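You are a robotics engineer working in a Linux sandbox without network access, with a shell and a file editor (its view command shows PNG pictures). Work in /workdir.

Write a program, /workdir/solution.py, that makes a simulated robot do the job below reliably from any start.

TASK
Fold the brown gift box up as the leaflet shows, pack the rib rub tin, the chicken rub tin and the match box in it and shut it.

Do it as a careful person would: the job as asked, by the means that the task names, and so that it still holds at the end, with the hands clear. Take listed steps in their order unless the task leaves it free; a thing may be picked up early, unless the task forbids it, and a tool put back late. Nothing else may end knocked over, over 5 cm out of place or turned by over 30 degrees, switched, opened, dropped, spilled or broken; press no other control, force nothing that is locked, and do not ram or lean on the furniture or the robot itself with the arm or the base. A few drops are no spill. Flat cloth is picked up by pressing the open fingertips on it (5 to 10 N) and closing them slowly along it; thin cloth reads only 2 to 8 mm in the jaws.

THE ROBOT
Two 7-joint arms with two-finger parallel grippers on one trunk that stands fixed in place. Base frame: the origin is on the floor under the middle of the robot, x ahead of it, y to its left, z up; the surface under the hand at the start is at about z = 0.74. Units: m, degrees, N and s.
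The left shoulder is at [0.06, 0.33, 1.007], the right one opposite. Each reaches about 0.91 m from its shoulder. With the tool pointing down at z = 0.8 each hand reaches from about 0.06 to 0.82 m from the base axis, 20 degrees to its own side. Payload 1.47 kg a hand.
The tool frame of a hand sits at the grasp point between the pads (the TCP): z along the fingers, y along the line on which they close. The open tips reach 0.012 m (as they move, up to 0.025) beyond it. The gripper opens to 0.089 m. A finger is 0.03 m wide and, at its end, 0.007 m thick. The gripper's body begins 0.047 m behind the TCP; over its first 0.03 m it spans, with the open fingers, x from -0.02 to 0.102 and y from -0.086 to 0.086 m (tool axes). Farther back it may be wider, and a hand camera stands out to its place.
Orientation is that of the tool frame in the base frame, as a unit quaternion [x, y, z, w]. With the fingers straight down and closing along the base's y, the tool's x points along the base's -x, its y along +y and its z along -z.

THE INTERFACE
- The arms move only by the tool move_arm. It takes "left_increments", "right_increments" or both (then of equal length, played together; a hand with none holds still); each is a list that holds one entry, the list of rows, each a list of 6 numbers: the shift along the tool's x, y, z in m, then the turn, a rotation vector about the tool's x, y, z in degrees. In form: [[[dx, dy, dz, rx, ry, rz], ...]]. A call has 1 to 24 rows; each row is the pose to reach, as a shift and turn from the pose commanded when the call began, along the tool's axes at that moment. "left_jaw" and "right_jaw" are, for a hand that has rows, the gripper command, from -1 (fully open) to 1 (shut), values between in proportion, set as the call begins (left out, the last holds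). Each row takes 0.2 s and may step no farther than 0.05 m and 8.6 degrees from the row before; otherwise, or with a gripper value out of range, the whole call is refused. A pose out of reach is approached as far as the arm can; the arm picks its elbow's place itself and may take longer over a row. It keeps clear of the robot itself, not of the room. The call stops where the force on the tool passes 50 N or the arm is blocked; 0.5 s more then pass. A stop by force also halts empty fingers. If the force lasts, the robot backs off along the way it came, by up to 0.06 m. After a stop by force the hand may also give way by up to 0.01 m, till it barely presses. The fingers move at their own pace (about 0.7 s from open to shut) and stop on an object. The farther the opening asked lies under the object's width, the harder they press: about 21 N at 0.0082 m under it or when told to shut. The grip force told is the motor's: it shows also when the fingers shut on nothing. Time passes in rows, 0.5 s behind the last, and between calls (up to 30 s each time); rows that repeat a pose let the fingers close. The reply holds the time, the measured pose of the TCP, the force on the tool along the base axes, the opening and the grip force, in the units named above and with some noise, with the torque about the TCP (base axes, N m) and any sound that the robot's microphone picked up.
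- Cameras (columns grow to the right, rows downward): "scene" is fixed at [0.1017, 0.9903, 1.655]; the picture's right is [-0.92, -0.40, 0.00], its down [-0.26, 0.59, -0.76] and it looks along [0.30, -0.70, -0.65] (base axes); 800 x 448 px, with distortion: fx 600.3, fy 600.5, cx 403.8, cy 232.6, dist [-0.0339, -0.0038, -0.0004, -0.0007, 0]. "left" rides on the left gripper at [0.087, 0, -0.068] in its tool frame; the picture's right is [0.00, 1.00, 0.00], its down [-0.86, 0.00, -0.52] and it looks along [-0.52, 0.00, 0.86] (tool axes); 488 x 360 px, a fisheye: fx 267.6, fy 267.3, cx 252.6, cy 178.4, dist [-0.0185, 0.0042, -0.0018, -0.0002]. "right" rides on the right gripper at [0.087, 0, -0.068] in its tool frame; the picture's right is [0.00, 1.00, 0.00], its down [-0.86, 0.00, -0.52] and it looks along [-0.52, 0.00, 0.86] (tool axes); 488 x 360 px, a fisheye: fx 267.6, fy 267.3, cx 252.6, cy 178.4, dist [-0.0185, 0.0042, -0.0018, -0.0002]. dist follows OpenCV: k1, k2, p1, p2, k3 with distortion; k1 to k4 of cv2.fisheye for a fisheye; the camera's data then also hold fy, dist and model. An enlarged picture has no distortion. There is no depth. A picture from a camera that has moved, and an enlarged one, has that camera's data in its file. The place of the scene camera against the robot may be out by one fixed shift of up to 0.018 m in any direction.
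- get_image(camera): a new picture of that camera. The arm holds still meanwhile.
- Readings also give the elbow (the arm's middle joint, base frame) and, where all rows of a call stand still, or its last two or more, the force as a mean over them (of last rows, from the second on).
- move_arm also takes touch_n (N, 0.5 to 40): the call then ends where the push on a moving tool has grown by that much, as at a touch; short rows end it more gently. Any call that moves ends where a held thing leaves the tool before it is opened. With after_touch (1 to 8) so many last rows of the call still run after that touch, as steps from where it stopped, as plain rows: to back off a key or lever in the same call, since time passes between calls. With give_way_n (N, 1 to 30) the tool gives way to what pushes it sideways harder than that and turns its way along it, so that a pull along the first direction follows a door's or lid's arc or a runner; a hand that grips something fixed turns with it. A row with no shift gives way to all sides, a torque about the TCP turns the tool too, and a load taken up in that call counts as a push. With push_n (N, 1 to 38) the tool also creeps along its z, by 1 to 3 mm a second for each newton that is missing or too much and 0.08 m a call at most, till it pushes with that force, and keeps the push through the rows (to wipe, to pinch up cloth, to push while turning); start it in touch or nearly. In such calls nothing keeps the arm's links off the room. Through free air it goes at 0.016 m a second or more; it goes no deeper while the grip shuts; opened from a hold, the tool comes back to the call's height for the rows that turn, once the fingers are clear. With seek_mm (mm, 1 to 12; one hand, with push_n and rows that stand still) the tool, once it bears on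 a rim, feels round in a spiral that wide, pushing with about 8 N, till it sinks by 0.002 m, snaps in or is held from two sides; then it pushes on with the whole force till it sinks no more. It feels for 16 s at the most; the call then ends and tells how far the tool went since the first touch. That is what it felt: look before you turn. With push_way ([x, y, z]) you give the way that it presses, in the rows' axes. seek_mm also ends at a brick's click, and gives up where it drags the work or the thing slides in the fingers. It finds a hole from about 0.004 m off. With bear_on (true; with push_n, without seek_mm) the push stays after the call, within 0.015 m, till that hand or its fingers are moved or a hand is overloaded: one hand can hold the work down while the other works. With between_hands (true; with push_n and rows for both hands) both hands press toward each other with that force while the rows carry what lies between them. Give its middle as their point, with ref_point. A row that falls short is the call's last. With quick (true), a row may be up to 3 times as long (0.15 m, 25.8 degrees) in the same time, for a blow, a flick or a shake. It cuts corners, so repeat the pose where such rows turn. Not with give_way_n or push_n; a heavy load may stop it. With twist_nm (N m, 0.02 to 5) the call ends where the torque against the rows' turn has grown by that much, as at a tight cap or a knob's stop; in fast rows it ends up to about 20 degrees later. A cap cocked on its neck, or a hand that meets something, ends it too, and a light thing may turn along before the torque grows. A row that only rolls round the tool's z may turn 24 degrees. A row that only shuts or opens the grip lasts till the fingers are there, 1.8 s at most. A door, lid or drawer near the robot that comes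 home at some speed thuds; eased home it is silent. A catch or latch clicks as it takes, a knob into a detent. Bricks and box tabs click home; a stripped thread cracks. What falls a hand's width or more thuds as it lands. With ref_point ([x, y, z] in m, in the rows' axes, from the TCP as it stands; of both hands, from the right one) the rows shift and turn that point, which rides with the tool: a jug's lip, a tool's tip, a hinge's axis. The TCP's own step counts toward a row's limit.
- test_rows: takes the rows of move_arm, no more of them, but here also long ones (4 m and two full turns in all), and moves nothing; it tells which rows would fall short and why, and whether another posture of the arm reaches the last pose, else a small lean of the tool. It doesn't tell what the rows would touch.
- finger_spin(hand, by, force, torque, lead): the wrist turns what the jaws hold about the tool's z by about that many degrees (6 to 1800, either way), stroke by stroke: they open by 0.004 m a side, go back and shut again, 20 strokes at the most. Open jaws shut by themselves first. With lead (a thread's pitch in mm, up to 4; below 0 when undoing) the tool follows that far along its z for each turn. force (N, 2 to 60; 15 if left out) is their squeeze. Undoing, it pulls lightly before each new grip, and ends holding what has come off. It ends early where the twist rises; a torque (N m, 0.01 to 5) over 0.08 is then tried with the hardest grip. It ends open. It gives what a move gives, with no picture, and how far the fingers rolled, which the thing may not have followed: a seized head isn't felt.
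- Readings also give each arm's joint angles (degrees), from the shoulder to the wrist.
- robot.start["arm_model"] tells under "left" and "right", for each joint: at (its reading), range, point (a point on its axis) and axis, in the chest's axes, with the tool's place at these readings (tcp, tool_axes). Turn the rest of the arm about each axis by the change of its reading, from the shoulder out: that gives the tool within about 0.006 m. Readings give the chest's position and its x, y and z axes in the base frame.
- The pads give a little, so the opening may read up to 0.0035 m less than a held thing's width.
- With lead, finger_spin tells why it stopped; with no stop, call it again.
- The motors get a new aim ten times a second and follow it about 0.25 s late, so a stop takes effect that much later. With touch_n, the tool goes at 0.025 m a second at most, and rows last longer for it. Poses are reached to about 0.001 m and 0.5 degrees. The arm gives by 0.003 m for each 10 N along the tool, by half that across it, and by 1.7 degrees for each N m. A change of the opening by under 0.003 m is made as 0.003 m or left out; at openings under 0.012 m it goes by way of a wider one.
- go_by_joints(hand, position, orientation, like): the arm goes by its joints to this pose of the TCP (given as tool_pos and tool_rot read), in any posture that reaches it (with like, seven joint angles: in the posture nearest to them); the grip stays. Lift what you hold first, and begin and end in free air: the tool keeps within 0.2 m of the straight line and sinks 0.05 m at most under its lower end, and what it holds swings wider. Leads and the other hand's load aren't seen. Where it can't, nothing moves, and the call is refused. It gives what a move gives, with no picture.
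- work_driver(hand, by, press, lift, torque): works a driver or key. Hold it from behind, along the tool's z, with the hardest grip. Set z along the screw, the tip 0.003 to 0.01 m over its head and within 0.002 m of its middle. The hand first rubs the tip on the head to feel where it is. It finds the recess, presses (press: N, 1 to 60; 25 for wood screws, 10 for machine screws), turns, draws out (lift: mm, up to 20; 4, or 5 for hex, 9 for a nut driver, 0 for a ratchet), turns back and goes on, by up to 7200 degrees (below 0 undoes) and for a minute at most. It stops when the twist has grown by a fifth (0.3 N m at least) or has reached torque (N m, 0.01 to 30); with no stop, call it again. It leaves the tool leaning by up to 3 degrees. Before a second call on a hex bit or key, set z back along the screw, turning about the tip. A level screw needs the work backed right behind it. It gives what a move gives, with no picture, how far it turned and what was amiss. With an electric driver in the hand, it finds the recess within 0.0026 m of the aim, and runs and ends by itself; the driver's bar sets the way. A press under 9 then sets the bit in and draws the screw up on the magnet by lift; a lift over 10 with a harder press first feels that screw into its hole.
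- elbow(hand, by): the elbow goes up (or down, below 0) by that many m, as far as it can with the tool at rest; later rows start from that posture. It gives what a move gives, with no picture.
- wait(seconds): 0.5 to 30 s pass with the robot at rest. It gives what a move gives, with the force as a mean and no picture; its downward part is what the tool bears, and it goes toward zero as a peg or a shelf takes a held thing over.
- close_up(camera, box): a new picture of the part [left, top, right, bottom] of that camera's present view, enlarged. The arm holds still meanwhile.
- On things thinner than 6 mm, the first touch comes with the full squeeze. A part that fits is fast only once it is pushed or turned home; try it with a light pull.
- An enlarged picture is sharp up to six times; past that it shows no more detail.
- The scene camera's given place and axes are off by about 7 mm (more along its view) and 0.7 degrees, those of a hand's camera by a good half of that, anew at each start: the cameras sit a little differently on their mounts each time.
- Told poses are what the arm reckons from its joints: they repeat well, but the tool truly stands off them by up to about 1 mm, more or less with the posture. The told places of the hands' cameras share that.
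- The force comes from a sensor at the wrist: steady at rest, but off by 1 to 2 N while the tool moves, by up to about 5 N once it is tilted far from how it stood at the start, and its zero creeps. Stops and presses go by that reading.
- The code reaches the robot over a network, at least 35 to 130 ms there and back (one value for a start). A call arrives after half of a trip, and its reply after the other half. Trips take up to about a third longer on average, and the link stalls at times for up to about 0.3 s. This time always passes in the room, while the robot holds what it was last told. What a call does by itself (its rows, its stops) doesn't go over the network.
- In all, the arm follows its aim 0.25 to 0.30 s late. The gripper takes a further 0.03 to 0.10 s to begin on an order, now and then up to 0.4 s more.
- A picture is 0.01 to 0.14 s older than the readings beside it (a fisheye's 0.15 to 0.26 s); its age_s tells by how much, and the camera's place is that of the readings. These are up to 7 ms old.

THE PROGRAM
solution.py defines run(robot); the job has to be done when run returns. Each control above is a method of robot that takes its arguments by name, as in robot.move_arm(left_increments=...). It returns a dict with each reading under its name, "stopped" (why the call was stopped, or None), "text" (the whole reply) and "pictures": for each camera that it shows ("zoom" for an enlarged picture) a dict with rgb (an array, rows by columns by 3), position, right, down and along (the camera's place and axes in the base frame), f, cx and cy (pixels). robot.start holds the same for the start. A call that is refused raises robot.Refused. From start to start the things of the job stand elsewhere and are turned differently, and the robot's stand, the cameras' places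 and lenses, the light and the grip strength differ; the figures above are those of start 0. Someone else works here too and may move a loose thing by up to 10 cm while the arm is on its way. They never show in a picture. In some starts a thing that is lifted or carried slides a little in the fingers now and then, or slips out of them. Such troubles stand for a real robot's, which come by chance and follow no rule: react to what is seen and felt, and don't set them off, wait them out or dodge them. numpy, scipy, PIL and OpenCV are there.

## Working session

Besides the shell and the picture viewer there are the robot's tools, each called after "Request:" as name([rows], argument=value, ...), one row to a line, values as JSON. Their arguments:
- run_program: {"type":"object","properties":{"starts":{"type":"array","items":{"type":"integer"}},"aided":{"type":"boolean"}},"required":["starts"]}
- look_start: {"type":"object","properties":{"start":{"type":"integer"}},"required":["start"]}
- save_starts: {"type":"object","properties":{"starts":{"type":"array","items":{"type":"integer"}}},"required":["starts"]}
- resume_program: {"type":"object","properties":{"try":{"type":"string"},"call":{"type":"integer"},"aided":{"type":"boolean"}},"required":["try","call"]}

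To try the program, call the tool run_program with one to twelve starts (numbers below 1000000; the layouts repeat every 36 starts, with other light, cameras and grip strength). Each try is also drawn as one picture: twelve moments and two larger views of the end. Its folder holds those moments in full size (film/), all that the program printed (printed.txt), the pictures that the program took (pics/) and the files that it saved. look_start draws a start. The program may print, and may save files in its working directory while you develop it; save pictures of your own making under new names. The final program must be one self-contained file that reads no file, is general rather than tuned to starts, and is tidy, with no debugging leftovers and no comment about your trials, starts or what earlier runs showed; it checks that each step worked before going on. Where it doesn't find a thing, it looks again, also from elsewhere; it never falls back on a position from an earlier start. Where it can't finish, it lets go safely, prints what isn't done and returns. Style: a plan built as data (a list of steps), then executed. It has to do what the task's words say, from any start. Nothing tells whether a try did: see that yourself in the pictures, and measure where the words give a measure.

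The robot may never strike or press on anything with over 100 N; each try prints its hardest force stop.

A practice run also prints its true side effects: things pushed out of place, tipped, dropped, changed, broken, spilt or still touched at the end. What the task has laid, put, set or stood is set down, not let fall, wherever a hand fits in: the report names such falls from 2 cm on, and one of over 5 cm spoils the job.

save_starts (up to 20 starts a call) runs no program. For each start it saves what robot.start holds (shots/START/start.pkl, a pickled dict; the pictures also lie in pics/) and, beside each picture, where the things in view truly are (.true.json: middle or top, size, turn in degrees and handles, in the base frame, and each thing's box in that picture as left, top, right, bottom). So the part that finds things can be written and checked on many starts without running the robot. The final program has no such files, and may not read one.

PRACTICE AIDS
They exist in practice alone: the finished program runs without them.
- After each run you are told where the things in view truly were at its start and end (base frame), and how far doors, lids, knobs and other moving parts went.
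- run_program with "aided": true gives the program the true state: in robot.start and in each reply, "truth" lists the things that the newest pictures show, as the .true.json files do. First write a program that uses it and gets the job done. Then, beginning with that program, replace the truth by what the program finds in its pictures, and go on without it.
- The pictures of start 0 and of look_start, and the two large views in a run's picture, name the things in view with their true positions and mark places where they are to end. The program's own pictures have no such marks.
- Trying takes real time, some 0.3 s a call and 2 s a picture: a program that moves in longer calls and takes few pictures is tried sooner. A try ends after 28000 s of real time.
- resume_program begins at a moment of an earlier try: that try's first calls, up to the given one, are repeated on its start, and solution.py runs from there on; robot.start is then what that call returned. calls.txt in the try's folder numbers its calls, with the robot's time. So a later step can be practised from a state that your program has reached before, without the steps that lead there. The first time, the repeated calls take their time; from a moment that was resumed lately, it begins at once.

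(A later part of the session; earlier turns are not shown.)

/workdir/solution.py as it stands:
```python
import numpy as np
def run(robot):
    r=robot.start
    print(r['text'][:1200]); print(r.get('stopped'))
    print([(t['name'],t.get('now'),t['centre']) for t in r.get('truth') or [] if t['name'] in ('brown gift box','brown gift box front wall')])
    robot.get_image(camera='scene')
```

Request:
resume_program(try="078_start236", call=78, aided=true)

```text
start 236: the program ran to its end; ended at 118 s after 1 calls; force stops 1, the hardest at 50 N; side effects: rub box is still touched; rub box front is still touched; picture: runs/080_start236/film.png
truly, at the start (base frame, m): brown gift box middle [0.524, -0.086, 0.741], turned -69.0 degrees; rib rub tin middle [0.479, -0.416, 0.748], turned -34.0 degrees; brown gift box inside top [0.528, -0.085, 0.743], turned -69.0 degrees; chicken rub tin middle [0.677, -0.383, 0.748], turned -3.0 degrees; match box middle [0.565, 0.23, 0.748], turned -167.0 degrees; brown gift box left wall top middle [0.459, 0.086, 0.741], turned to 0.0 degrees (shut 90.0, open 0.0); brown gift box left outer wall middle [0.473, 0.049, 0.741], turned to 0.0 degrees (shut 90.0, open 0.0); brown gift box left inner wall middle [0.445, 0.123, 0.741], turned to 0.0 degrees (shut 90.0, open 0.0); brown gift box left back ear middle [0.571, 0.076, 0.741], turned to 0.0 degrees (shut 90.0, open 0.0); brown gift box left front ear middle [0.381, 0.004, 0.741], turned to -0.0 degrees (shut 90.0, open 0.0); brown gift box left lid wing middle [0.672, 0.103, 0.741], turned to 0.0 degrees (shut 90.0, open 0.0); brown gift box back wall middle [0.621, -0.05, 0.741], turned to -0.0 degrees (shut 90.0, open 0.0); brown gift box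 right front ear middle [0.478, -0.249, 0.741], turned to -0.0 degrees (shut 90.0, open 0.0); brown gift box front wall middle [0.428, -0.123, 0.741], turned to 0.0 degrees (shut 90.0, open 0.0); brown gift box lid middle [0.715, -0.013, 0.741], turned to -0.0 degrees (shut 90.0, open 0.0); brown gift box right outer wall middle [0.576, -0.222, 0.741], turned to -0.0 degrees (shut 90.0, open 0.0)
truly, at the end (base frame, m): brown gift box middle [0.445, 0.085, 0.743], turned -89.0 degrees; rib rub tin middle [0.479, -0.416, 0.748], turned -34.0 degrees; brown gift box inside top [0.449, 0.085, 0.744], turned -89.0 degrees; chicken rub tin middle [0.677, -0.383, 0.748], turned -3.0 degrees; brown gift box front wall middle [0.353, 0.084, 0.769], turned to 42.5 degrees (shut 90.0, open 0.0); brown gift box right front ear middle [0.356, -0.051, 0.768], turned to 0.1 degrees (shut 90.0, open 0.0); brown gift box left outer wall middle [0.443, 0.23, 0.743], turned to 0.2 degrees (shut 90.0, open 0.0); brown gift box back wall middle [0.548, 0.087, 0.742], turned to 1.0 degrees (shut 90.0, open 0.0); brown gift box left front ear middle [0.351, 0.219, 0.768], turned to 0.0 degrees (shut 90.0, open 0.0); brown gift box left wall top middle [0.442, 0.27, 0.743], turned to -0.0 degrees (shut 90.0, open 0.0); brown gift box left back ear middle [0.545, 0.222, 0.742], turned to 0.0 degrees (shut 90.0, open 0.0); brown gift box right outer wall middle [0.448, -0.06, 0.743], turned to 0.0 degrees (shut 90.0, open 0.0); brown gift box right wall top middle [0.448, -0.1, 0.743], turned to -0.0 degrees (shut 90.0, open 0.0); brown gift box left inner wall middle [0.442, 0.309, 0.743], turned to -0.0 degrees (shut 90.0, open 0.0); brown gift box right inner wall middle [0.449, -0.139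, 0.743], turned to 0.0 degrees (shut 90.0, open 0.0); brown gift box right back ear middle [0.549, -0.048, 0.742], turned to 0.1 degrees (shut 90.0, open 0.0)
truly, parts that move: brown gift box left wall top turns from 90 (shut) to 0 (open) degrees: 0 at the start, 0 to 0 on the way, -0 at the end; brown gift box left outer wall turns from 90 (shut) to 0 (open) degrees: 0 at the start, 0 to 0.2 on the way, 0.2 at the end; brown gift box left inner wall turns from 90 (shut) to 0 (open) degrees: 0 at the start, 0 to 0 on the way, -0 at the end; brown gift box left back ear turns from 90 (shut) to 0 (open) degrees: 0 at the start, 0 to 0 on the way, 0 at the end; brown gift box left front ear turns from 90 (shut) to 0 (open) degrees: -0 at the start, -0 to -0 on the way, 0 at the end; brown gift box left lid wing turns from 90 (shut) to 0 (open) degrees: 0 at the start, 0 to 0 on the way, 0 at the end; brown gift box back wall turns from 90 (shut) to 0 (open) degrees: -0 at the start, -0 to 1 on the way, 1 at the end; brown gift box right front ear turns from 90 (shut) to 0 (open) degrees: -0 at the start, -0 to 0.1 on the way, 0.1 at the end
time: 118.2
left_tool_pos: [0.4414, 0.1362, 0.7613]
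left_tool_rot: [0.997, -0.009, -0.071, 0.0]
left_contact_force: [0.7, -0.2, 5.5]
left_mean force: [-0.31, 1.53, 20.79]
left_torque: [0.13, -0.05, 0.09]
left_opening: 0.0801
left_grip_force: 1.7
left_joint angles: [17.6, 18.4, 8.0, 130.8, 1.6, 38.5, 23.0]
left_elbow: [0.193, 0.2801, 1.269]
right_tool_pos: [0.3398, 0.017, 0.8058]
right_tool_rot: [0.703, 0.686, 0.128, 0.136]
right_contact_force: [-1.8, -1.3, -1.4]
right_mean force: [-6.06, -0.73, 0.44]
right_torque: [0.0, 0.03, 0.06]
right_opening: 0.0348
right_grip_force: 0.9
right_joint angles: [57.7, 7.8, -2.9, 140.8, -43.6, 25.9, 5.0]
right_elbow: [0.1112, -0.2541, 1.2901]
right joints allow a turn about the tool's z of: [170.0, -180.0]
chest position: [-0.0, -0.0, 1.0071]
chest axes: [[1.0, 0.0, 0.0001], [0.0, 1.0, 0.0], [-0.0001, 0.0, 1.0]]
stops so far: 1, the hardest at 50 N
stopped in row 1 (left hand): the force on the tool passed its limit at 50 N (the readings are from after the stop); the commanded pose is now the measured one
stopped in row 1 (left hand): the force on the tool passed its limit at 50 N (the readings are from after the stop); the commanded pose is now the measured one
[('brown gift box', None, [0.445, 0.085, 0.743]), ('brown gift box front wall', 42.5, [0.353, 0.084, 0.769])]
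```

```bash
cd /workdir && cp /tmp/final_v2.py solution.py && md5sum solution.py
```

```text
2f31f0fba9bef4b7230d5a27c55bb6c5  solution.py
```

Request:
run_program(starts=[248,249,250,251,252,253,254,255,256,257,258,259])

```text
start 248: the program ran to its end; ended at 705 s after 426 calls; force stops 0; side effects: none; picture: runs/081_start248/film.png
truly, at the start (base frame, m): brown gift box middle [0.544, -0.023, 0.741], turned -16.0 degrees; rib rub tin middle [0.315, -0.391, 0.748], turned 85.0 degrees; brown gift box inside top [0.545, -0.019, 0.743], turned -16.0 degrees; chicken rub tin middle [0.618, -0.315, 0.748], turned -6.0 degrees; match box middle [0.436, 0.378, 0.748], turned 11.0 degrees; brown gift box front wall middle [0.515, -0.122, 0.741], turned to 0.0 degrees (shut 90.0, open 0.0); brown gift box left back ear middle [0.443, 0.113, 0.741], turned to 0.0 degrees (shut 90.0, open 0.0); brown gift box left lid wing middle [0.483, 0.209, 0.741], turned to 0.0 degrees (shut 90.0, open 0.0); brown gift box left front ear middle [0.386, -0.083, 0.741], turned to -0.0 degrees (shut 90.0, open 0.0); brown gift box left outer wall middle [0.405, 0.018, 0.741], turned to 0.0 degrees (shut 90.0, open 0.0); brown gift box left wall top middle [0.367, 0.029, 0.741], turned to 0.0 degrees (shut 90.0, open 0.0); brown gift box back wall middle [0.573, 0.076, 0.741], turned to -0.0 degrees (shut 90.0, open 0.0); brown gift box left inner wall middle [0.329, 0.04, 0.741], turned to 0.0 degrees (shut 90.0, open 0.0); brown gift box lid middle [0.602, 0.173, 0.741], turned to 0.0 degrees (shut 90.0, open 0.0); brown gift box right front ear middle [0.645, -0.159, 0.741], turned to -0.0 degrees (shut 90.0, open 0.0); brown gift box tuck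 flap middle [0.629, 0.267, 0.741], turned to -0.0 degrees (shut 90.0, open 0.0)
truly, at the end (base frame, m): brown gift box left wall top middle [0.477, 0.105, 0.815], turned to 87.5 degrees (shut 90.0, open 0.0); brown gift box right wall top middle [0.478, -0.105, 0.815], turned to 88.5 degrees (shut 90.0, open 0.0); brown gift box left outer wall middle [0.477, 0.109, 0.778], turned to 89.6 degrees (shut 90.0, open 0.0); brown gift box left lid wing middle [0.477, 0.097, 0.786], turned to 89.2 degrees (shut 90.0, open 0.0); brown gift box right outer wall middle [0.478, -0.109, 0.778], turned to 89.6 degrees (shut 90.0, open 0.0); brown gift box right lid wing middle [0.478, -0.097, 0.786], turned to 89.2 degrees (shut 90.0, open 0.0); brown gift box left inner wall middle [0.477, 0.101, 0.779], turned to 91.9 degrees (shut 90.0, open 0.0); brown gift box front wall middle [0.41, 0.0, 0.778], turned to 89.3 degrees (shut 90.0, open 0.0); brown gift box lid middle [0.478, 0.0, 0.813], turned to 90.0 degrees (shut 90.0, open 0.0); brown gift box back wall middle [0.543, 0.0, 0.778], turned to 91.0 degrees (shut 90.0, open 0.0)
truly, parts that move: brown gift box front wall turns from 90 (shut) to 0 (open) degrees: 0 at the start, 0 to 91.1 on the way, 89.3 at the end; brown gift box left back ear turns from 90 (shut) to 0 (open) degrees: 0 at the start, -5.8 to 166.4 on the way, 89.6 at the end; brown gift box left lid wing turns from 90 (shut) to 0 (open) degrees: 0 at the start, -0.8 to 165.1 on the way, 89.2 at the end; brown gift box left front ear turns from 90 (shut) to 0 (open) degrees: -0 at the start, -1 to 172 on the way, 89.6 at the end; brown gift box left outer wall turns from 90 (shut) to 0 (open) degrees: 0 at the start, 0 to 90.3 on the way, 89.6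 at the end; brown gift box left wall top turns from 90 (shut) to 0 (open) degrees: 0 at the start, 0 to 99.6 on the way, 87.5 at the end; brown gift box back wall turns from 90 (shut) to 0 (open) degrees: -0 at the start, -0 to 91.1 on the way, 91 at the end; brown gift box left inner wall turns from 90 (shut) to 0 (open) degrees: 0 at the start, 0 to 109.5 on the way, 91.9 at the end
Could not pack the rib rub tin: the right hand did not get hold of the rib rub tin.
Could not pack the rib rub tin: the right hand lost its hold.
The box is folded, packed and shut.

start 249: the program ran to its end; ended at 659 s after 412 calls; force stops 0; side effects: none; picture: runs/081_start249/film.png
truly, at the start (base frame, m): brown gift box middle [0.479, 0.104, 0.741], turned -100.0 degrees; rib rub tin middle [0.508, -0.349, 0.748], turned 159.0 degrees; brown gift box inside top [0.483, 0.103, 0.743], turned -100.0 degrees; chicken rub tin middle [0.773, -0.156, 0.748], turned 118.0 degrees; match box middle [0.74, 0.345, 0.748], turned 96.0 degrees; brown gift box front wall middle [0.378, 0.122, 0.741], turned to 0.0 degrees (shut 90.0, open 0.0); brown gift box left front ear middle [0.403, 0.255, 0.741], turned to -0.0 degrees (shut 90.0, open 0.0); brown gift box left outer wall middle [0.505, 0.246, 0.741], turned to 0.0 degrees (shut 90.0, open 0.0); brown gift box left wall top middle [0.512, 0.285, 0.741], turned to 0.0 degrees (shut 90.0, open 0.0); brown gift box right inner wall middle [0.439, -0.117, 0.741], turned to 0.0 degrees (shut 90.0, open 0.0); brown gift box right wall top middle [0.446, -0.078, 0.741], turned to 0.0 degrees (shut 90.0, open 0.0); brown gift box back wall middle [0.581, 0.085, 0.741], turned to -0.0 degrees (shut 90.0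, open 0.0); brown gift box left back ear middle [0.603, 0.218, 0.741], turned to 0.0 degrees (shut 90.0, open 0.0); brown gift box left inner wall middle [0.519, 0.324, 0.741], turned to 0.0 degrees (shut 90.0, open 0.0); brown gift box right front ear middle [0.355, -0.011, 0.741], turned to -0.0 degrees (shut 90.0, open 0.0); brown gift box right outer wall middle [0.453, -0.039, 0.741], turned to -0.0 degrees (shut 90.0, open 0.0)
truly, at the end (base frame, m): brown gift box right wall top middle [0.477, -0.107, 0.815], turned to 87.4 degrees (shut 90.0, open 0.0); brown gift box left wall top middle [0.476, 0.104, 0.815], turned to 87.5 degrees (shut 90.0, open 0.0); brown gift box right outer wall middle [0.477, -0.11, 0.778], turned to 89.6 degrees (shut 90.0, open 0.0); brown gift box right lid wing middle [0.477, -0.099, 0.785], turned to 89.2 degrees (shut 90.0, open 0.0); brown gift box left outer wall middle [0.476, 0.107, 0.778], turned to 89.6 degrees (shut 90.0, open 0.0); brown gift box left lid wing middle [0.476, 0.096, 0.785], turned to 89.2 degrees (shut 90.0, open 0.0); brown gift box right inner wall middle [0.477, -0.103, 0.779], turned to 92.0 degrees (shut 90.0, open 0.0); brown gift box left inner wall middle [0.476, 0.1, 0.779], turned to 91.9 degrees (shut 90.0, open 0.0); brown gift box front wall middle [0.409, -0.002, 0.778], turned to 89.3 degrees (shut 90.0, open 0.0); brown gift box lid middle [0.477, -0.002, 0.813], turned to 90.3 degrees (shut 90.0, open 0.0); brown gift box back wall middle [0.542, -0.001, 0.778], turned to 91.0 degrees (shut 90.0, open 0.0)
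truly, parts that move: brown gift box front wall turns from 90 (shut) to 0 (open) degrees: 0 at the start, 0 to 91.2 on the way, 89.3 at the end; brown gift box left front ear turns from 90 (shut) to 0 (open) degrees: -0 at the start, -1 to 172 on the way, 89.6 at the end; brown gift box left outer wall turns from 90 (shut) to 0 (open) degrees: 0 at the start, 0 to 90.3 on the way, 89.6 at the end; brown gift box left wall top turns from 90 (shut) to 0 (open) degrees: 0 at the start, 0 to 99.5 on the way, 87.5 at the end; brown gift box right inner wall turns from 90 (shut) to 0 (open) degrees: 0 at the start, 0 to 109.1 on the way, 92 at the end; brown gift box right wall top turns from 90 (shut) to 0 (open) degrees: 0 at the start, 0 to 99.7 on the way, 87.4 at the end; brown gift box back wall turns from 90 (shut) to 0 (open) degrees: -0 at the start, -0 to 91.1 on the way, 91 at the end; brown gift box left back ear turns from 90 (shut) to 0 (open) degrees: 0 at the start, -5.3 to 165.2 on the way, 89.6 at the end
Could not roll the right side wall in: the walls do not stand upright.
Could not pack the match box: the left hand lost its hold.
The box is folded, packed and shut.

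start 250: the program ran to its end; ended at 639 s after 387 calls; force stops 0; side effects: none; picture: runs/081_start250/film.png
truly, at the start (base frame, m): brown gift box middle [0.441, 0.02, 0.741], turned 159.0 degrees; rib rub tin middle [0.298, -0.416, 0.748], turned -151.0 degrees; brown gift box inside top [0.439, 0.016, 0.743], turned 159.0 degrees; chicken rub tin middle [0.54, -0.464, 0.748], turned -118.0 degrees; match box middle [0.401, 0.269, 0.748], turned 171.0 degrees; brown gift box front wall middle [0.477, 0.116, 0.741], turned to 0.0 degrees (shut 90.0, open 0.0); brown gift box tuck flap middle [0.335, -0.263, 0.741], turned to -0.0 degrees (shut 90.0, open 0.0); brown gift box left lid wing middle [0.485, -0.216, 0.741], turned to 0.0 degrees (shut 90.0, open 0.0); brown gift box lid middle [0.369, -0.172, 0.741], turned to 0.0 degrees (shut 90.0, open 0.0); brown gift box right front ear middle [0.35, 0.162, 0.741], turned to -0.0 degrees (shut 90.0, open 0.0); brown gift box left front ear middle [0.603, 0.068, 0.741], turned to -0.0 degrees (shut 90.0, open 0.0); brown gift box right outer wall middle [0.305, 0.071, 0.741], turned to -0.0 degrees (shut 90.0, open 0.0); brown gift box back wall middle [0.404, -0.077, 0.741], turned to -0.0 degrees (shut 90.0, open 0.0); brown gift box left outer wall middle [0.576, -0.031, 0.741], turned to 0.0 degrees (shut 90.0, open 0.0); brown gift box right wall top middle [0.268, 0.085, 0.741], turned to 0.0 degrees (shut 90.0, open 0.0); brown gift box left back ear middle [0.531, -0.123, 0.741], turned to 0.0 degrees (shut 90.0, open 0.0)
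truly, at the end (base frame, m): brown gift box left wall top middle [0.473, 0.105, 0.815], turned to 86.9 degrees (shut 90.0, open 0.0); brown gift box right wall top middle [0.474, -0.105, 0.815], turned to 87.2 degrees (shut 90.0, open 0.0); brown gift box left outer wall middle [0.473, 0.109, 0.778], turned to 89.6 degrees (shut 90.0, open 0.0); brown gift box left lid wing middle [0.473, 0.097, 0.786], turned to 89.2 degrees (shut 90.0, open 0.0); brown gift box right outer wall middle [0.474, -0.108, 0.778], turned to 89.6 degrees (shut 90.0, open 0.0); brown gift box right lid wing middle [0.474, -0.097, 0.786], turned to 89.2 degrees (shut 90.0, open 0.0); brown gift box left inner wall middle [0.473, 0.101, 0.779], turned to 92.6 degrees (shut 90.0, open 0.0); brown gift box right inner wall middle [0.474, -0.101, 0.779], turned to 92.2 degrees (shut 90.0, open 0.0); brown gift box front wall middle [0.407, 0.0, 0.778], turned to 89.3 degrees (shut 90.0, open 0.0); brown gift box tuck flap middle [0.41, 0.0, 0.779], turned to 89.6 degrees (shut 90.0, open 0.0); brown gift box lid middle [0.474, 0.0, 0.813], turned to 90.1 degrees (shut 90.0, open 0.0); brown gift box back wall middle [0.54, 0.0, 0.778], turned to 91.0 degrees (shut 90.0, open 0.0)
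truly, parts that move: brown gift box front wall turns from 90 (shut) to 0 (open) degrees: 0 at the start, 0 to 91 on the way, 89.3 at the end; brown gift box tuck flap turns from 90 (shut) to 0 (open) degrees: -0 at the start, -0.7 to 108.4 on the way, 89.6 at the end; brown gift box left lid wing turns from 90 (shut) to 0 (open) degrees: 0 at the start, -0.3 to 166.2 on the way, 89.2 at the end; brown gift box lid turns from 90 (shut) to 0 (open) degrees: 0 at the start, -6.5 to 90.1 on the way, 90.1 at the end; brown gift box right front ear turns from 90 (shut) to 0 (open) degrees: -0 at the start, -1 to 172 on the way, 89.6 at the end; brown gift box left front ear turns from 90 (shut) to 0 (open) degrees: -0 at the start, -1 to 172 on the way, 89.6 at the end; brown gift box right outer wall turns from 90 (shut) to 0 (open) degrees: -0 at the start, -0 to 90.3 on the way, 89.6 at the end; brown gift box back wall turns from 90 (shut) to 0 (open) degrees: -0 at the start, -0 to 91.1 on the way, 91 at the end
Could not bring the blank to the table's edge: a finger came down on the match box.
The box is folded, packed and shut.

start 251: the program ran to its end; ended at 582 s after 355 calls; force stops 0; side effects: none; picture: runs/081_start251/film.png
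truly, at the start (base frame, m): brown gift box middle [0.449, -0.031, 0.741], turned -65.0 degrees; rib rub tin middle [0.414, -0.402, 0.748], turned 9.0 degrees; brown gift box inside top [0.452, -0.029, 0.743], turned -65.0 degrees; chicken rub tin middle [0.728, -0.189, 0.748], turned -170.0 degrees; match box middle [0.488, 0.343, 0.748], turned -29.0 degrees; brown gift box left back ear middle [0.485, 0.135, 0.741], turned to 0.0 degrees (shut 90.0, open 0.0); brown gift box left outer wall middle [0.388, 0.101, 0.741], turned to 0.0 degrees (shut 90.0, open 0.0); brown gift box left wall top middle [0.372, 0.138, 0.741], turned to 0.0 degrees (shut 90.0, open 0.0); brown gift box left inner wall middle [0.355, 0.173, 0.741], turned to 0.0 degrees (shut 90.0, open 0.0); brown gift box left lid wing middle [0.583, 0.168, 0.741], turned to 0.0 degrees (shut 90.0, open 0.0); brown gift box back wall middle [0.542, 0.012, 0.741], turned to -0.0 degrees (shut 90.0, open 0.0); brown gift box lid middle [0.635, 0.055, 0.741], turned to -0.0 degrees (shut 90.0, open 0.0); brown gift box left front ear middle [0.3, 0.05, 0.741], turned to -0.0 degrees (shut 90.0, open 0.0); brown gift box right front ear middle [0.412, -0.196, 0.741], turned to -0.0 degrees (shut 90.0, open 0.0); brown gift box right inner wall middle [0.542, -0.234, 0.741], turned to 0.0 degrees (shut 90.0, open 0.0); brown gift box right wall top middle [0.526, -0.199, 0.741], turned to 0.0 degrees (shut 90.0, open 0.0)
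truly, at the end (base frame, m): brown gift box right wall top middle [0.473, -0.105, 0.815], turned to 87.6 degrees (shut 90.0, open 0.0); brown gift box left wall top middle [0.473, 0.105, 0.815], turned to 86.9 degrees (shut 90.0, open 0.0); brown gift box right lid wing middle [0.473, -0.097, 0.786], turned to 89.2 degrees (shut 90.0, open 0.0); brown gift box right outer wall middle [0.473, -0.109, 0.778], turned to 89.6 degrees (shut 90.0, open 0.0); brown gift box left lid wing middle [0.473, 0.097, 0.786], turned to 89.2 degrees (shut 90.0, open 0.0); brown gift box left outer wall middle [0.473, 0.108, 0.778], turned to 89.6 degrees (shut 90.0, open 0.0); brown gift box right inner wall middle [0.473, -0.101, 0.779], turned to 91.9 degrees (shut 90.0, open 0.0); brown gift box left inner wall middle [0.473, 0.101, 0.779], turned to 92.6 degrees (shut 90.0, open 0.0); brown gift box tuck flap middle [0.409, 0.0, 0.78], turned to 89.9 degrees (shut 90.0, open 0.0); brown gift box front wall middle [0.406, 0.0, 0.778], turned to 89.3 degrees (shut 90.0, open 0.0); brown gift box lid middle [0.474, 0.0, 0.814], turned to 89.8 degrees (shut 90.0, open 0.0)
truly, parts that move: brown gift box left back ear turns from 90 (shut) to 0 (open) degrees: 0 at the start, -4.3 to 162.2 on the way, 89.6 at the end; brown gift box left outer wall turns from 90 (shut) to 0 (open) degrees: 0 at the start, 0 to 90.3 on the way, 89.6 at the end; brown gift box left wall top turns from 90 (shut) to 0 (open) degrees: 0 at the start, 0 to 99 on the way, 86.9 at the end; brown gift box left inner wall turns from 90 (shut) to 0 (open) degrees: 0 at the start, 0 to 109.8 on the way, 92.6 at the end; brown gift box left lid wing turns from 90 (shut) to 0 (open) degrees: 0 at the start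, 0 to 163.4 on the way, 89.2 at the end; brown gift box back wall turns from 90 (shut) to 0 (open) degrees: -0 at the start, -0 to 91.1 on the way, 91 at the end; brown gift box lid turns from 90 (shut) to 0 (open) degrees: -0 at the start, -5.6 to 89.8 on the way, 89.8 at the end; brown gift box left front ear turns from 90 (shut) to 0 (open) degrees: -0 at the start, -1 to 172 on the way, 89.6 at the end
The box is folded, packed and shut.

start 252: the program ran to its end; ended at 579 s after 348 calls; force stops 0; side effects: none; picture: runs/081_start252/film.png
truly, at the start (base frame, m): brown gift box middle [0.483, -0.002, 0.741], turned -140.0 degrees; rib rub tin middle [0.418, -0.337, 0.748], turned 33.0 degrees; brown gift box inside top [0.486, -0.005, 0.743], turned -140.0 degrees; chicken rub tin middle [0.598, -0.381, 0.748], turned 115.0 degrees; match box middle [0.425, 0.39, 0.748], turned -25.0 degrees; brown gift box front wall middle [0.417, 0.077, 0.741], turned to 0.0 degrees (shut 90.0, open 0.0); brown gift box left front ear middle [0.522, 0.163, 0.741], turned to -0.0 degrees (shut 90.0, open 0.0); brown gift box right back ear middle [0.444, -0.166, 0.741], turned to 0.0 degrees (shut 90.0, open 0.0); brown gift box right lid wing middle [0.518, -0.239, 0.741], turned to 0.0 degrees (shut 90.0, open 0.0); brown gift box right inner wall middle [0.311, -0.145, 0.741], turned to 0.0 degrees (shut 90.0, open 0.0); brown gift box right wall top middle [0.341, -0.12, 0.741], turned to 0.0 degrees (shut 90.0, open 0.0); brown gift box left outer wall middle [0.595, 0.091, 0.741], turned to 0.0 degrees (shut 90.0, open 0.0); brown gift box right outer wall middle [0.372, -0.094, 0.741], turned to 0.0 degrees (shut 90.0, open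 0.0); brown gift box left wall top middle [0.625, 0.116, 0.741], turned to 0.0 degrees (shut 90.0, open 0.0); brown gift box right front ear middle [0.314, -0.01, 0.741], turned to -0.0 degrees (shut 90.0, open 0.0); brown gift box left inner wall middle [0.655, 0.142, 0.741], turned to 0.0 degrees (shut 90.0, open 0.0)
truly, at the end (base frame, m): brown gift box right wall top middle [0.473, -0.106, 0.815], turned to 87.6 degrees (shut 90.0, open 0.0); brown gift box left wall top middle [0.475, 0.105, 0.815], turned to 87.1 degrees (shut 90.0, open 0.0); brown gift box right lid wing middle [0.473, -0.098, 0.786], turned to 89.2 degrees (shut 90.0, open 0.0); brown gift box right outer wall middle [0.473, -0.109, 0.778], turned to 89.6 degrees (shut 90.0, open 0.0); brown gift box left lid wing middle [0.475, 0.097, 0.786], turned to 89.2 degrees (shut 90.0, open 0.0); brown gift box left outer wall middle [0.475, 0.108, 0.778], turned to 89.6 degrees (shut 90.0, open 0.0); brown gift box left inner wall middle [0.475, 0.101, 0.779], turned to 92.4 degrees (shut 90.0, open 0.0); brown gift box front wall middle [0.407, 0.0, 0.778], turned to 89.3 degrees (shut 90.0, open 0.0); brown gift box lid middle [0.474, -0.001, 0.814], turned to 89.5 degrees (shut 90.0, open 0.0)
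truly, parts that move: brown gift box front wall turns from 90 (shut) to 0 (open) degrees: 0 at the start, 0 to 91.1 on the way, 89.3 at the end; brown gift box left front ear turns from 90 (shut) to 0 (open) degrees: -0 at the start, -1 to 172 on the way, 89.6 at the end; brown gift box right back ear turns from 90 (shut) to 0 (open) degrees: 0 at the start, -0.9 to 169.1 on the way, 89.6 at the end; brown gift box right lid wing turns from 90 (shut) to 0 (open) degrees: 0 at the start, 0 to 171.3 on the way, 89.2 at the end; brown gift box right inner wall turns from 90 (shut) to 0 (open) degrees: 0 at the start, 0 to 108.3 on the way, 91.8 at the end; brown gift box right wall top turns from 90 (shut) to 0 (open) degrees: 0 at the start, 0 to 99.8 on the way, 87.6 at the end; brown gift box left outer wall turns from 90 (shut) to 0 (open) degrees: 0 at the start, 0 to 90.3 on the way, 89.6 at the end; brown gift box right outer wall turns from 90 (shut) to 0 (open) degrees: 0 at the start, 0 to 90.3 on the way, 89.6 at the end
The box is folded, packed and shut.

start 253: the program ran to its end; ended at 598 s after 347 calls; force stops 0; side effects: none; picture: runs/081_start253/film.png
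truly, at the start (base frame, m): brown gift box middle [0.435, 0.002, 0.741], turned -80.0 degrees; rib rub tin middle [0.33, -0.274, 0.748], turned -91.0 degrees; brown gift box inside top [0.439, 0.003, 0.743], turned -80.0 degrees; chicken rub tin middle [0.622, -0.393, 0.748], turned 39.0 degrees; match box middle [0.426, 0.383, 0.748], turned -29.0 degrees; brown gift box left outer wall middle [0.411, 0.145, 0.741], turned to 0.0 degrees (shut 90.0, open 0.0); brown gift box left back ear middle [0.513, 0.152, 0.741], turned to 0.0 degrees (shut 90.0, open 0.0); brown gift box left wall top middle [0.404, 0.184, 0.741], turned to 0.0 degrees (shut 90.0, open 0.0); brown gift box left inner wall middle [0.397, 0.223, 0.741], turned to 0.0 degrees (shut 90.0, open 0.0); brown gift box right inner wall middle [0.473, -0.219, 0.741], turned to 0.0 degrees (shut 90.0, open 0.0); brown gift box left front ear middle [0.312, 0.118, 0.741], turned to -0.0 degrees (shut 90.0, open 0.0); brown gift box back wall middle [0.537, 0.019, 0.741], turned to -0.0 degrees (shut 90.0, open 0.0); brown gift box right wall top middle [0.466, -0.18, 0.741], turned to 0.0 degrees (shut 90.0, open 0.0); brown gift box left lid wing middle [0.616, 0.159, 0.741], turned to 0.0 degrees (shut 90.0, open 0.0); brown gift box front wall middle [0.334, -0.015, 0.741], turned to 0.0 degrees (shut 90.0, open 0.0); brown gift box right outer wall middle [0.459, -0.141, 0.741], turned to -0.0 degrees (shut 90.0, open 0.0)
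truly, at the end (base frame, m): brown gift box left wall top middle [0.476, 0.105, 0.815], turned to 87.8 degrees (shut 90.0, open 0.0); brown gift box right wall top middle [0.477, -0.105, 0.815], turned to 87.3 degrees (shut 90.0, open 0.0); brown gift box left lid wing middle [0.476, 0.097, 0.786], turned to 89.2 degrees (shut 90.0, open 0.0); brown gift box left outer wall middle [0.476, 0.108, 0.778], turned to 89.6 degrees (shut 90.0, open 0.0); brown gift box right lid wing middle [0.476, -0.098, 0.786], turned to 89.2 degrees (shut 90.0, open 0.0); brown gift box right outer wall middle [0.477, -0.109, 0.778], turned to 89.6 degrees (shut 90.0, open 0.0); brown gift box left inner wall middle [0.476, 0.101, 0.779], turned to 91.7 degrees (shut 90.0, open 0.0); brown gift box front wall middle [0.409, 0.0, 0.778], turned to 89.3 degrees (shut 90.0, open 0.0); brown gift box lid middle [0.476, 0.0, 0.813], turned to 89.9 degrees (shut 90.0, open 0.0); brown gift box back wall middle [0.542, 0.0, 0.778], turned to 91.0 degrees (shut 90.0, open 0.0)
truly, parts that move: brown gift box left outer wall turns from 90 (shut) to 0 (open) degrees: 0 at the start, 0 to 90.3 on the way, 89.6 at the end; brown gift box left back ear turns from 90 (shut) to 0 (open) degrees: 0 at the start, -5.7 to 165.2 on the way, 89.6 at the end; brown gift box left wall top turns from 90 (shut) to 0 (open) degrees: 0 at the start, 0 to 99.6 on the way, 87.8 at the end; brown gift box left inner wall turns from 90 (shut) to 0 (open) degrees: 0 at the start, 0 to 108.5 on the way, 91.7 at the end; brown gift box right inner wall turns from 90 (shut) to 0 (open) degrees: 0 at the start, 0 to 108.8 on the way, 92.2 at the end; brown gift box left front ear turns from 90 (shut) to 0 (open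) degrees: -0 at the start, -1 to 172 on the way, 89.6 at the end; brown gift box back wall turns from 90 (shut) to 0 (open) degrees: -0 at the start, -0 to 91.1 on the way, 91 at the end; brown gift box right wall top turns from 90 (shut) to 0 (open) degrees: 0 at the start, 0 to 99.8 on the way, 87.3 at the end
Could not pack the chicken rub tin: the right hand lost its hold.
The box is folded, packed and shut.

start 254: the program ran to its end; ended at 583 s after 361 calls; force stops 0; side effects: none; picture: runs/081_start254/film.png
truly, at the start (base frame, m): brown gift box middle [0.535, -0.001, 0.741], turned -152.0 degrees; rib rub tin middle [0.447, -0.421, 0.748], turned 140.0 degrees; brown gift box inside top [0.537, -0.004, 0.743], turned -152.0 degrees; chicken rub tin middle [0.661, -0.411, 0.748], turned 159.0 degrees; match box middle [0.428, 0.262, 0.748], turned 93.0 degrees; brown gift box right lid wing middle [0.521, -0.24, 0.741], turned to 0.0 degrees (shut 90.0, open 0.0); brown gift box right back ear middle [0.463, -0.153, 0.741], turned to 0.0 degrees (shut 90.0, open 0.0); brown gift box front wall middle [0.488, 0.09, 0.741], turned to 0.0 degrees (shut 90.0, open 0.0); brown gift box lid middle [0.631, -0.181, 0.741], turned to 0.0 degrees (shut 90.0, open 0.0); brown gift box tuck flap middle [0.676, -0.268, 0.741], turned to -0.0 degrees (shut 90.0, open 0.0); brown gift box left front ear middle [0.608, 0.152, 0.741], turned to -0.0 degrees (shut 90.0, open 0.0); brown gift box right front ear middle [0.369, 0.027, 0.741], turned to -0.0 degrees (shut 90.0, open 0.0); brown gift box back wall middle [0.583, -0.092, 0.741], turned to -0.0 degrees (shut 90.0, open 0.0); brown gift box right wall top middle [0.372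, -0.087, 0.741], turned to 0.0 degrees (shut 90.0, open 0.0); brown gift box right outer wall middle [0.407, -0.068, 0.741], turned to 0.0 degrees (shut 90.0, open 0.0); brown gift box right inner wall middle [0.337, -0.105, 0.741], turned to 0.0 degrees (shut 90.0, open 0.0)
truly, at the end (base frame, m): brown gift box left wall top middle [0.473, 0.106, 0.815], turned to 87.7 degrees (shut 90.0, open 0.0); brown gift box right wall top middle [0.472, -0.105, 0.815], turned to 87.8 degrees (shut 90.0, open 0.0); brown gift box left lid wing middle [0.473, 0.098, 0.786], turned to 89.2 degrees (shut 90.0, open 0.0); brown gift box right lid wing middle [0.472, -0.097, 0.786], turned to 89.2 degrees (shut 90.0, open 0.0); brown gift box left outer wall middle [0.473, 0.109, 0.778], turned to 89.6 degrees (shut 90.0, open 0.0); brown gift box right outer wall middle [0.472, -0.108, 0.778], turned to 89.6 degrees (shut 90.0, open 0.0); brown gift box left inner wall middle [0.473, 0.102, 0.779], turned to 91.7 degrees (shut 90.0, open 0.0); brown gift box tuck flap middle [0.409, 0.001, 0.78], turned to 90.1 degrees (shut 90.0, open 0.0); brown gift box front wall middle [0.406, 0.001, 0.778], turned to 89.3 degrees (shut 90.0, open 0.0); brown gift box lid middle [0.473, 0.001, 0.814], turned to 89.5 degrees (shut 90.0, open 0.0); brown gift box back wall middle [0.539, 0.0, 0.778], turned to 91.0 degrees (shut 90.0, open 0.0)
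truly, parts that move: brown gift box right lid wing turns from 90 (shut) to 0 (open) degrees: 0 at the start, 0 to 169 on the way, 89.2 at the end; brown gift box right back ear turns from 90 (shut) to 0 (open) degrees: 0 at the start, -1 to 169.8 on the way, 89.6 at the end; brown gift box front wall turns from 90 (shut) to 0 (open) degrees: 0 at the start, 0 to 91 on the way, 89.3 at the end; brown gift box lid turns from 90 (shut) to 0 (open) degrees: 0 at the start, -5.8 to 89.5 on the way, 89.5 at the end; brown gift box tuck flap turns from 90 (shut) to 0 (open) degrees: -0 at the start, -0.4 to 106.9 on the way, 90.1 at the end; brown gift box left front ear turns from 90 (shut) to 0 (open) degrees: -0 at the start, -1 to 172 on the way, 89.6 at the end; brown gift box right front ear turns from 90 (shut) to 0 (open) degrees: -0 at the start, -1 to 172 on the way, 89.6 at the end; brown gift box back wall turns from 90 (shut) to 0 (open) degrees: -0 at the start, -0 to 91.1 on the way, 91 at the end
Could not bring the blank to the table's edge: the left hand did not get hold of the match box.
The box is folded, packed and shut.

start 255: the program ran to its end; ended at 523 s after 316 calls; force stops 0; side effects: none; picture: runs/081_start255/film.png
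truly, at the start (base frame, m): brown gift box middle [0.422, -0.059, 0.741], turned -87.0 degrees; rib rub tin middle [0.383, -0.409, 0.748], turned -69.0 degrees; brown gift box inside top [0.426, -0.059, 0.743], turned -87.0 degrees; chicken rub tin middle [0.543, -0.552, 0.748], turned 22.0 degrees; match box middle [0.578, 0.212, 0.748], turned -114.0 degrees; brown gift box right inner wall middle [0.434, -0.283, 0.741], turned to 0.0 degrees (shut 90.0, open 0.0); brown gift box right wall top middle [0.432, -0.244, 0.741], turned to 0.0 degrees (shut 90.0, open 0.0); brown gift box right outer wall middle [0.43, -0.204, 0.741], turned to -0.0 degrees (shut 90.0, open 0.0); brown gift box right front ear middle [0.328, -0.199, 0.741], turned to -0.0 degrees (shut 90.0, open 0.0); brown gift box right back ear middle [0.531, -0.189, 0.741], turned to 0.0 degrees (shut 90.0, open 0.0); brown gift box left outer wall middle [0.415, 0.086, 0.741], turned to 0.0 degrees (shut 90.0, open 0.0); brown gift box left front ear middle [0.314, 0.071, 0.741], turned to -0.0 degrees (shut 90.0, open 0.0); brown gift box left wall top middle [0.413, 0.126, 0.741], turned to 0.0 degrees (shut 90.0, open 0.0); brown gift box left inner wall middle [0.411, 0.165, 0.741], turned to 0.0 degrees (shut 90.0, open 0.0); brown gift box left back ear middle [0.517, 0.081, 0.741], turned to 0.0 degrees (shut 90.0, open 0.0); brown gift box front wall middle [0.32, -0.064, 0.741], turned to 0.0 degrees (shut 90.0, open 0.0)
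truly, at the end (base frame, m): brown gift box right wall top middle [0.478, -0.106, 0.815], turned to 87.1 degrees (shut 90.0, open 0.0); brown gift box left wall top middle [0.479, 0.105, 0.815], turned to 87.4 degrees (shut 90.0, open 0.0); brown gift box right lid wing middle [0.478, -0.098, 0.786], turned to 89.2 degrees (shut 90.0, open 0.0); brown gift box right outer wall middle [0.478, -0.109, 0.778], turned to 89.6 degrees (shut 90.0, open 0.0); brown gift box left lid wing middle [0.478, 0.097, 0.786], turned to 89.2 degrees (shut 90.0, open 0.0); brown gift box left outer wall middle [0.479, 0.108, 0.778], turned to 89.6 degrees (shut 90.0, open 0.0); brown gift box right inner wall middle [0.478, -0.102, 0.779], turned to 92.3 degrees (shut 90.0, open 0.0); brown gift box left inner wall middle [0.479, 0.101, 0.779], turned to 92.0 degrees (shut 90.0, open 0.0); brown gift box tuck flap middle [0.414, -0.001, 0.78], turned to 90.2 degrees (shut 90.0, open 0.0); brown gift box front wall middle [0.412, -0.001, 0.778], turned to 89.3 degrees (shut 90.0, open 0.0); brown gift box lid middle [0.479, -0.001, 0.814], turned to 89.5 degrees (shut 90.0, open 0.0); brown gift box back wall middle [0.544, -0.001, 0.778], turned to 91.0 degrees (shut 90.0, open 0.0)
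truly, parts that move: brown gift box right inner wall turns from 90 (shut) to 0 (open) degrees: 0 at the start, 0 to 109.1 on the way, 92.3 at the end; brown gift box right wall top turns from 90 (shut) to 0 (open) degrees: 0 at the start, 0 to 99.6 on the way, 87.1 at the end; brown gift box right outer wall turns from 90 (shut) to 0 (open) degrees: -0 at the start, -0.6 to 90.3 on the way, 89.6 at the end; brown gift box right front ear turns from 90 (shut) to 0 (open) degrees: -0 at the start, -1 to 172 on the way, 89.6 at the end; brown gift box right back ear turns from 90 (shut) to 0 (open) degrees: 0 at the start, -1.1 to 169.3 on the way, 89.6 at the end; brown gift box left outer wall turns from 90 (shut) to 0 (open) degrees: 0 at the start, -0.1 to 90.3 on the way, 89.6 at the end; brown gift box left front ear turns from 90 (shut) to 0 (open) degrees: -0 at the start, -1 to 172 on the way, 89.6 at the end; brown gift box left wall top turns from 90 (shut) to 0 (open) degrees: 0 at the start, 0 to 99.3 on the way, 87.4 at the end
The box is folded, packed and shut.

start 256: the program ran to its end; ended at 604 s after 358 calls; force stops 0; side effects: none; picture: runs/081_start256/film.png
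truly, at the start (base frame, m): brown gift box middle [0.516, 0.046, 0.741], turned -55.0 degrees; rib rub tin middle [0.584, -0.22, 0.748], turned -42.0 degrees; brown gift box inside top [0.52, 0.049, 0.743], turned -55.0 degrees; chicken rub tin middle [0.396, -0.325, 0.748], turned 138.0 degrees; match box middle [0.628, 0.412, 0.748], turned -75.0 degrees; brown gift box right front ear middle [0.512, -0.123, 0.741], turned to -0.0 degrees (shut 90.0, open 0.0); brown gift box front wall middle [0.433, -0.013, 0.741], turned to 0.0 degrees (shut 90.0, open 0.0); brown gift box right outer wall middle [0.6, -0.072, 0.741], turned to -0.0 degrees (shut 90.0, open 0.0); brown gift box right wall top middle [0.623, -0.104, 0.741], turned to 0.0 degrees (shut 90.0, open 0.0); brown gift box left front ear middle [0.355, 0.098, 0.741], turned to -0.0 degrees (shut 90.0, open 0.0); brown gift box left outer wall middle [0.432, 0.165, 0.741], turned to 0.0 degrees (shut 90.0, open 0.0); brown gift box left wall top middle [0.409, 0.197, 0.741], turned to 0.0 degrees (shut 90.0, open 0.0); brown gift box right inner wall middle [0.646, -0.136, 0.741], turned to 0.0 degrees (shut 90.0, open 0.0); brown gift box left inner wall middle [0.387, 0.229, 0.741], turned to 0.0 degrees (shut 90.0, open 0.0); brown gift box left back ear middle [0.521, 0.215, 0.741], turned to 0.0 degrees (shut 90.0, open 0.0); brown gift box right back ear middle [0.677, -0.005, 0.741], turned to 0.0 degrees (shut 90.0, open 0.0)
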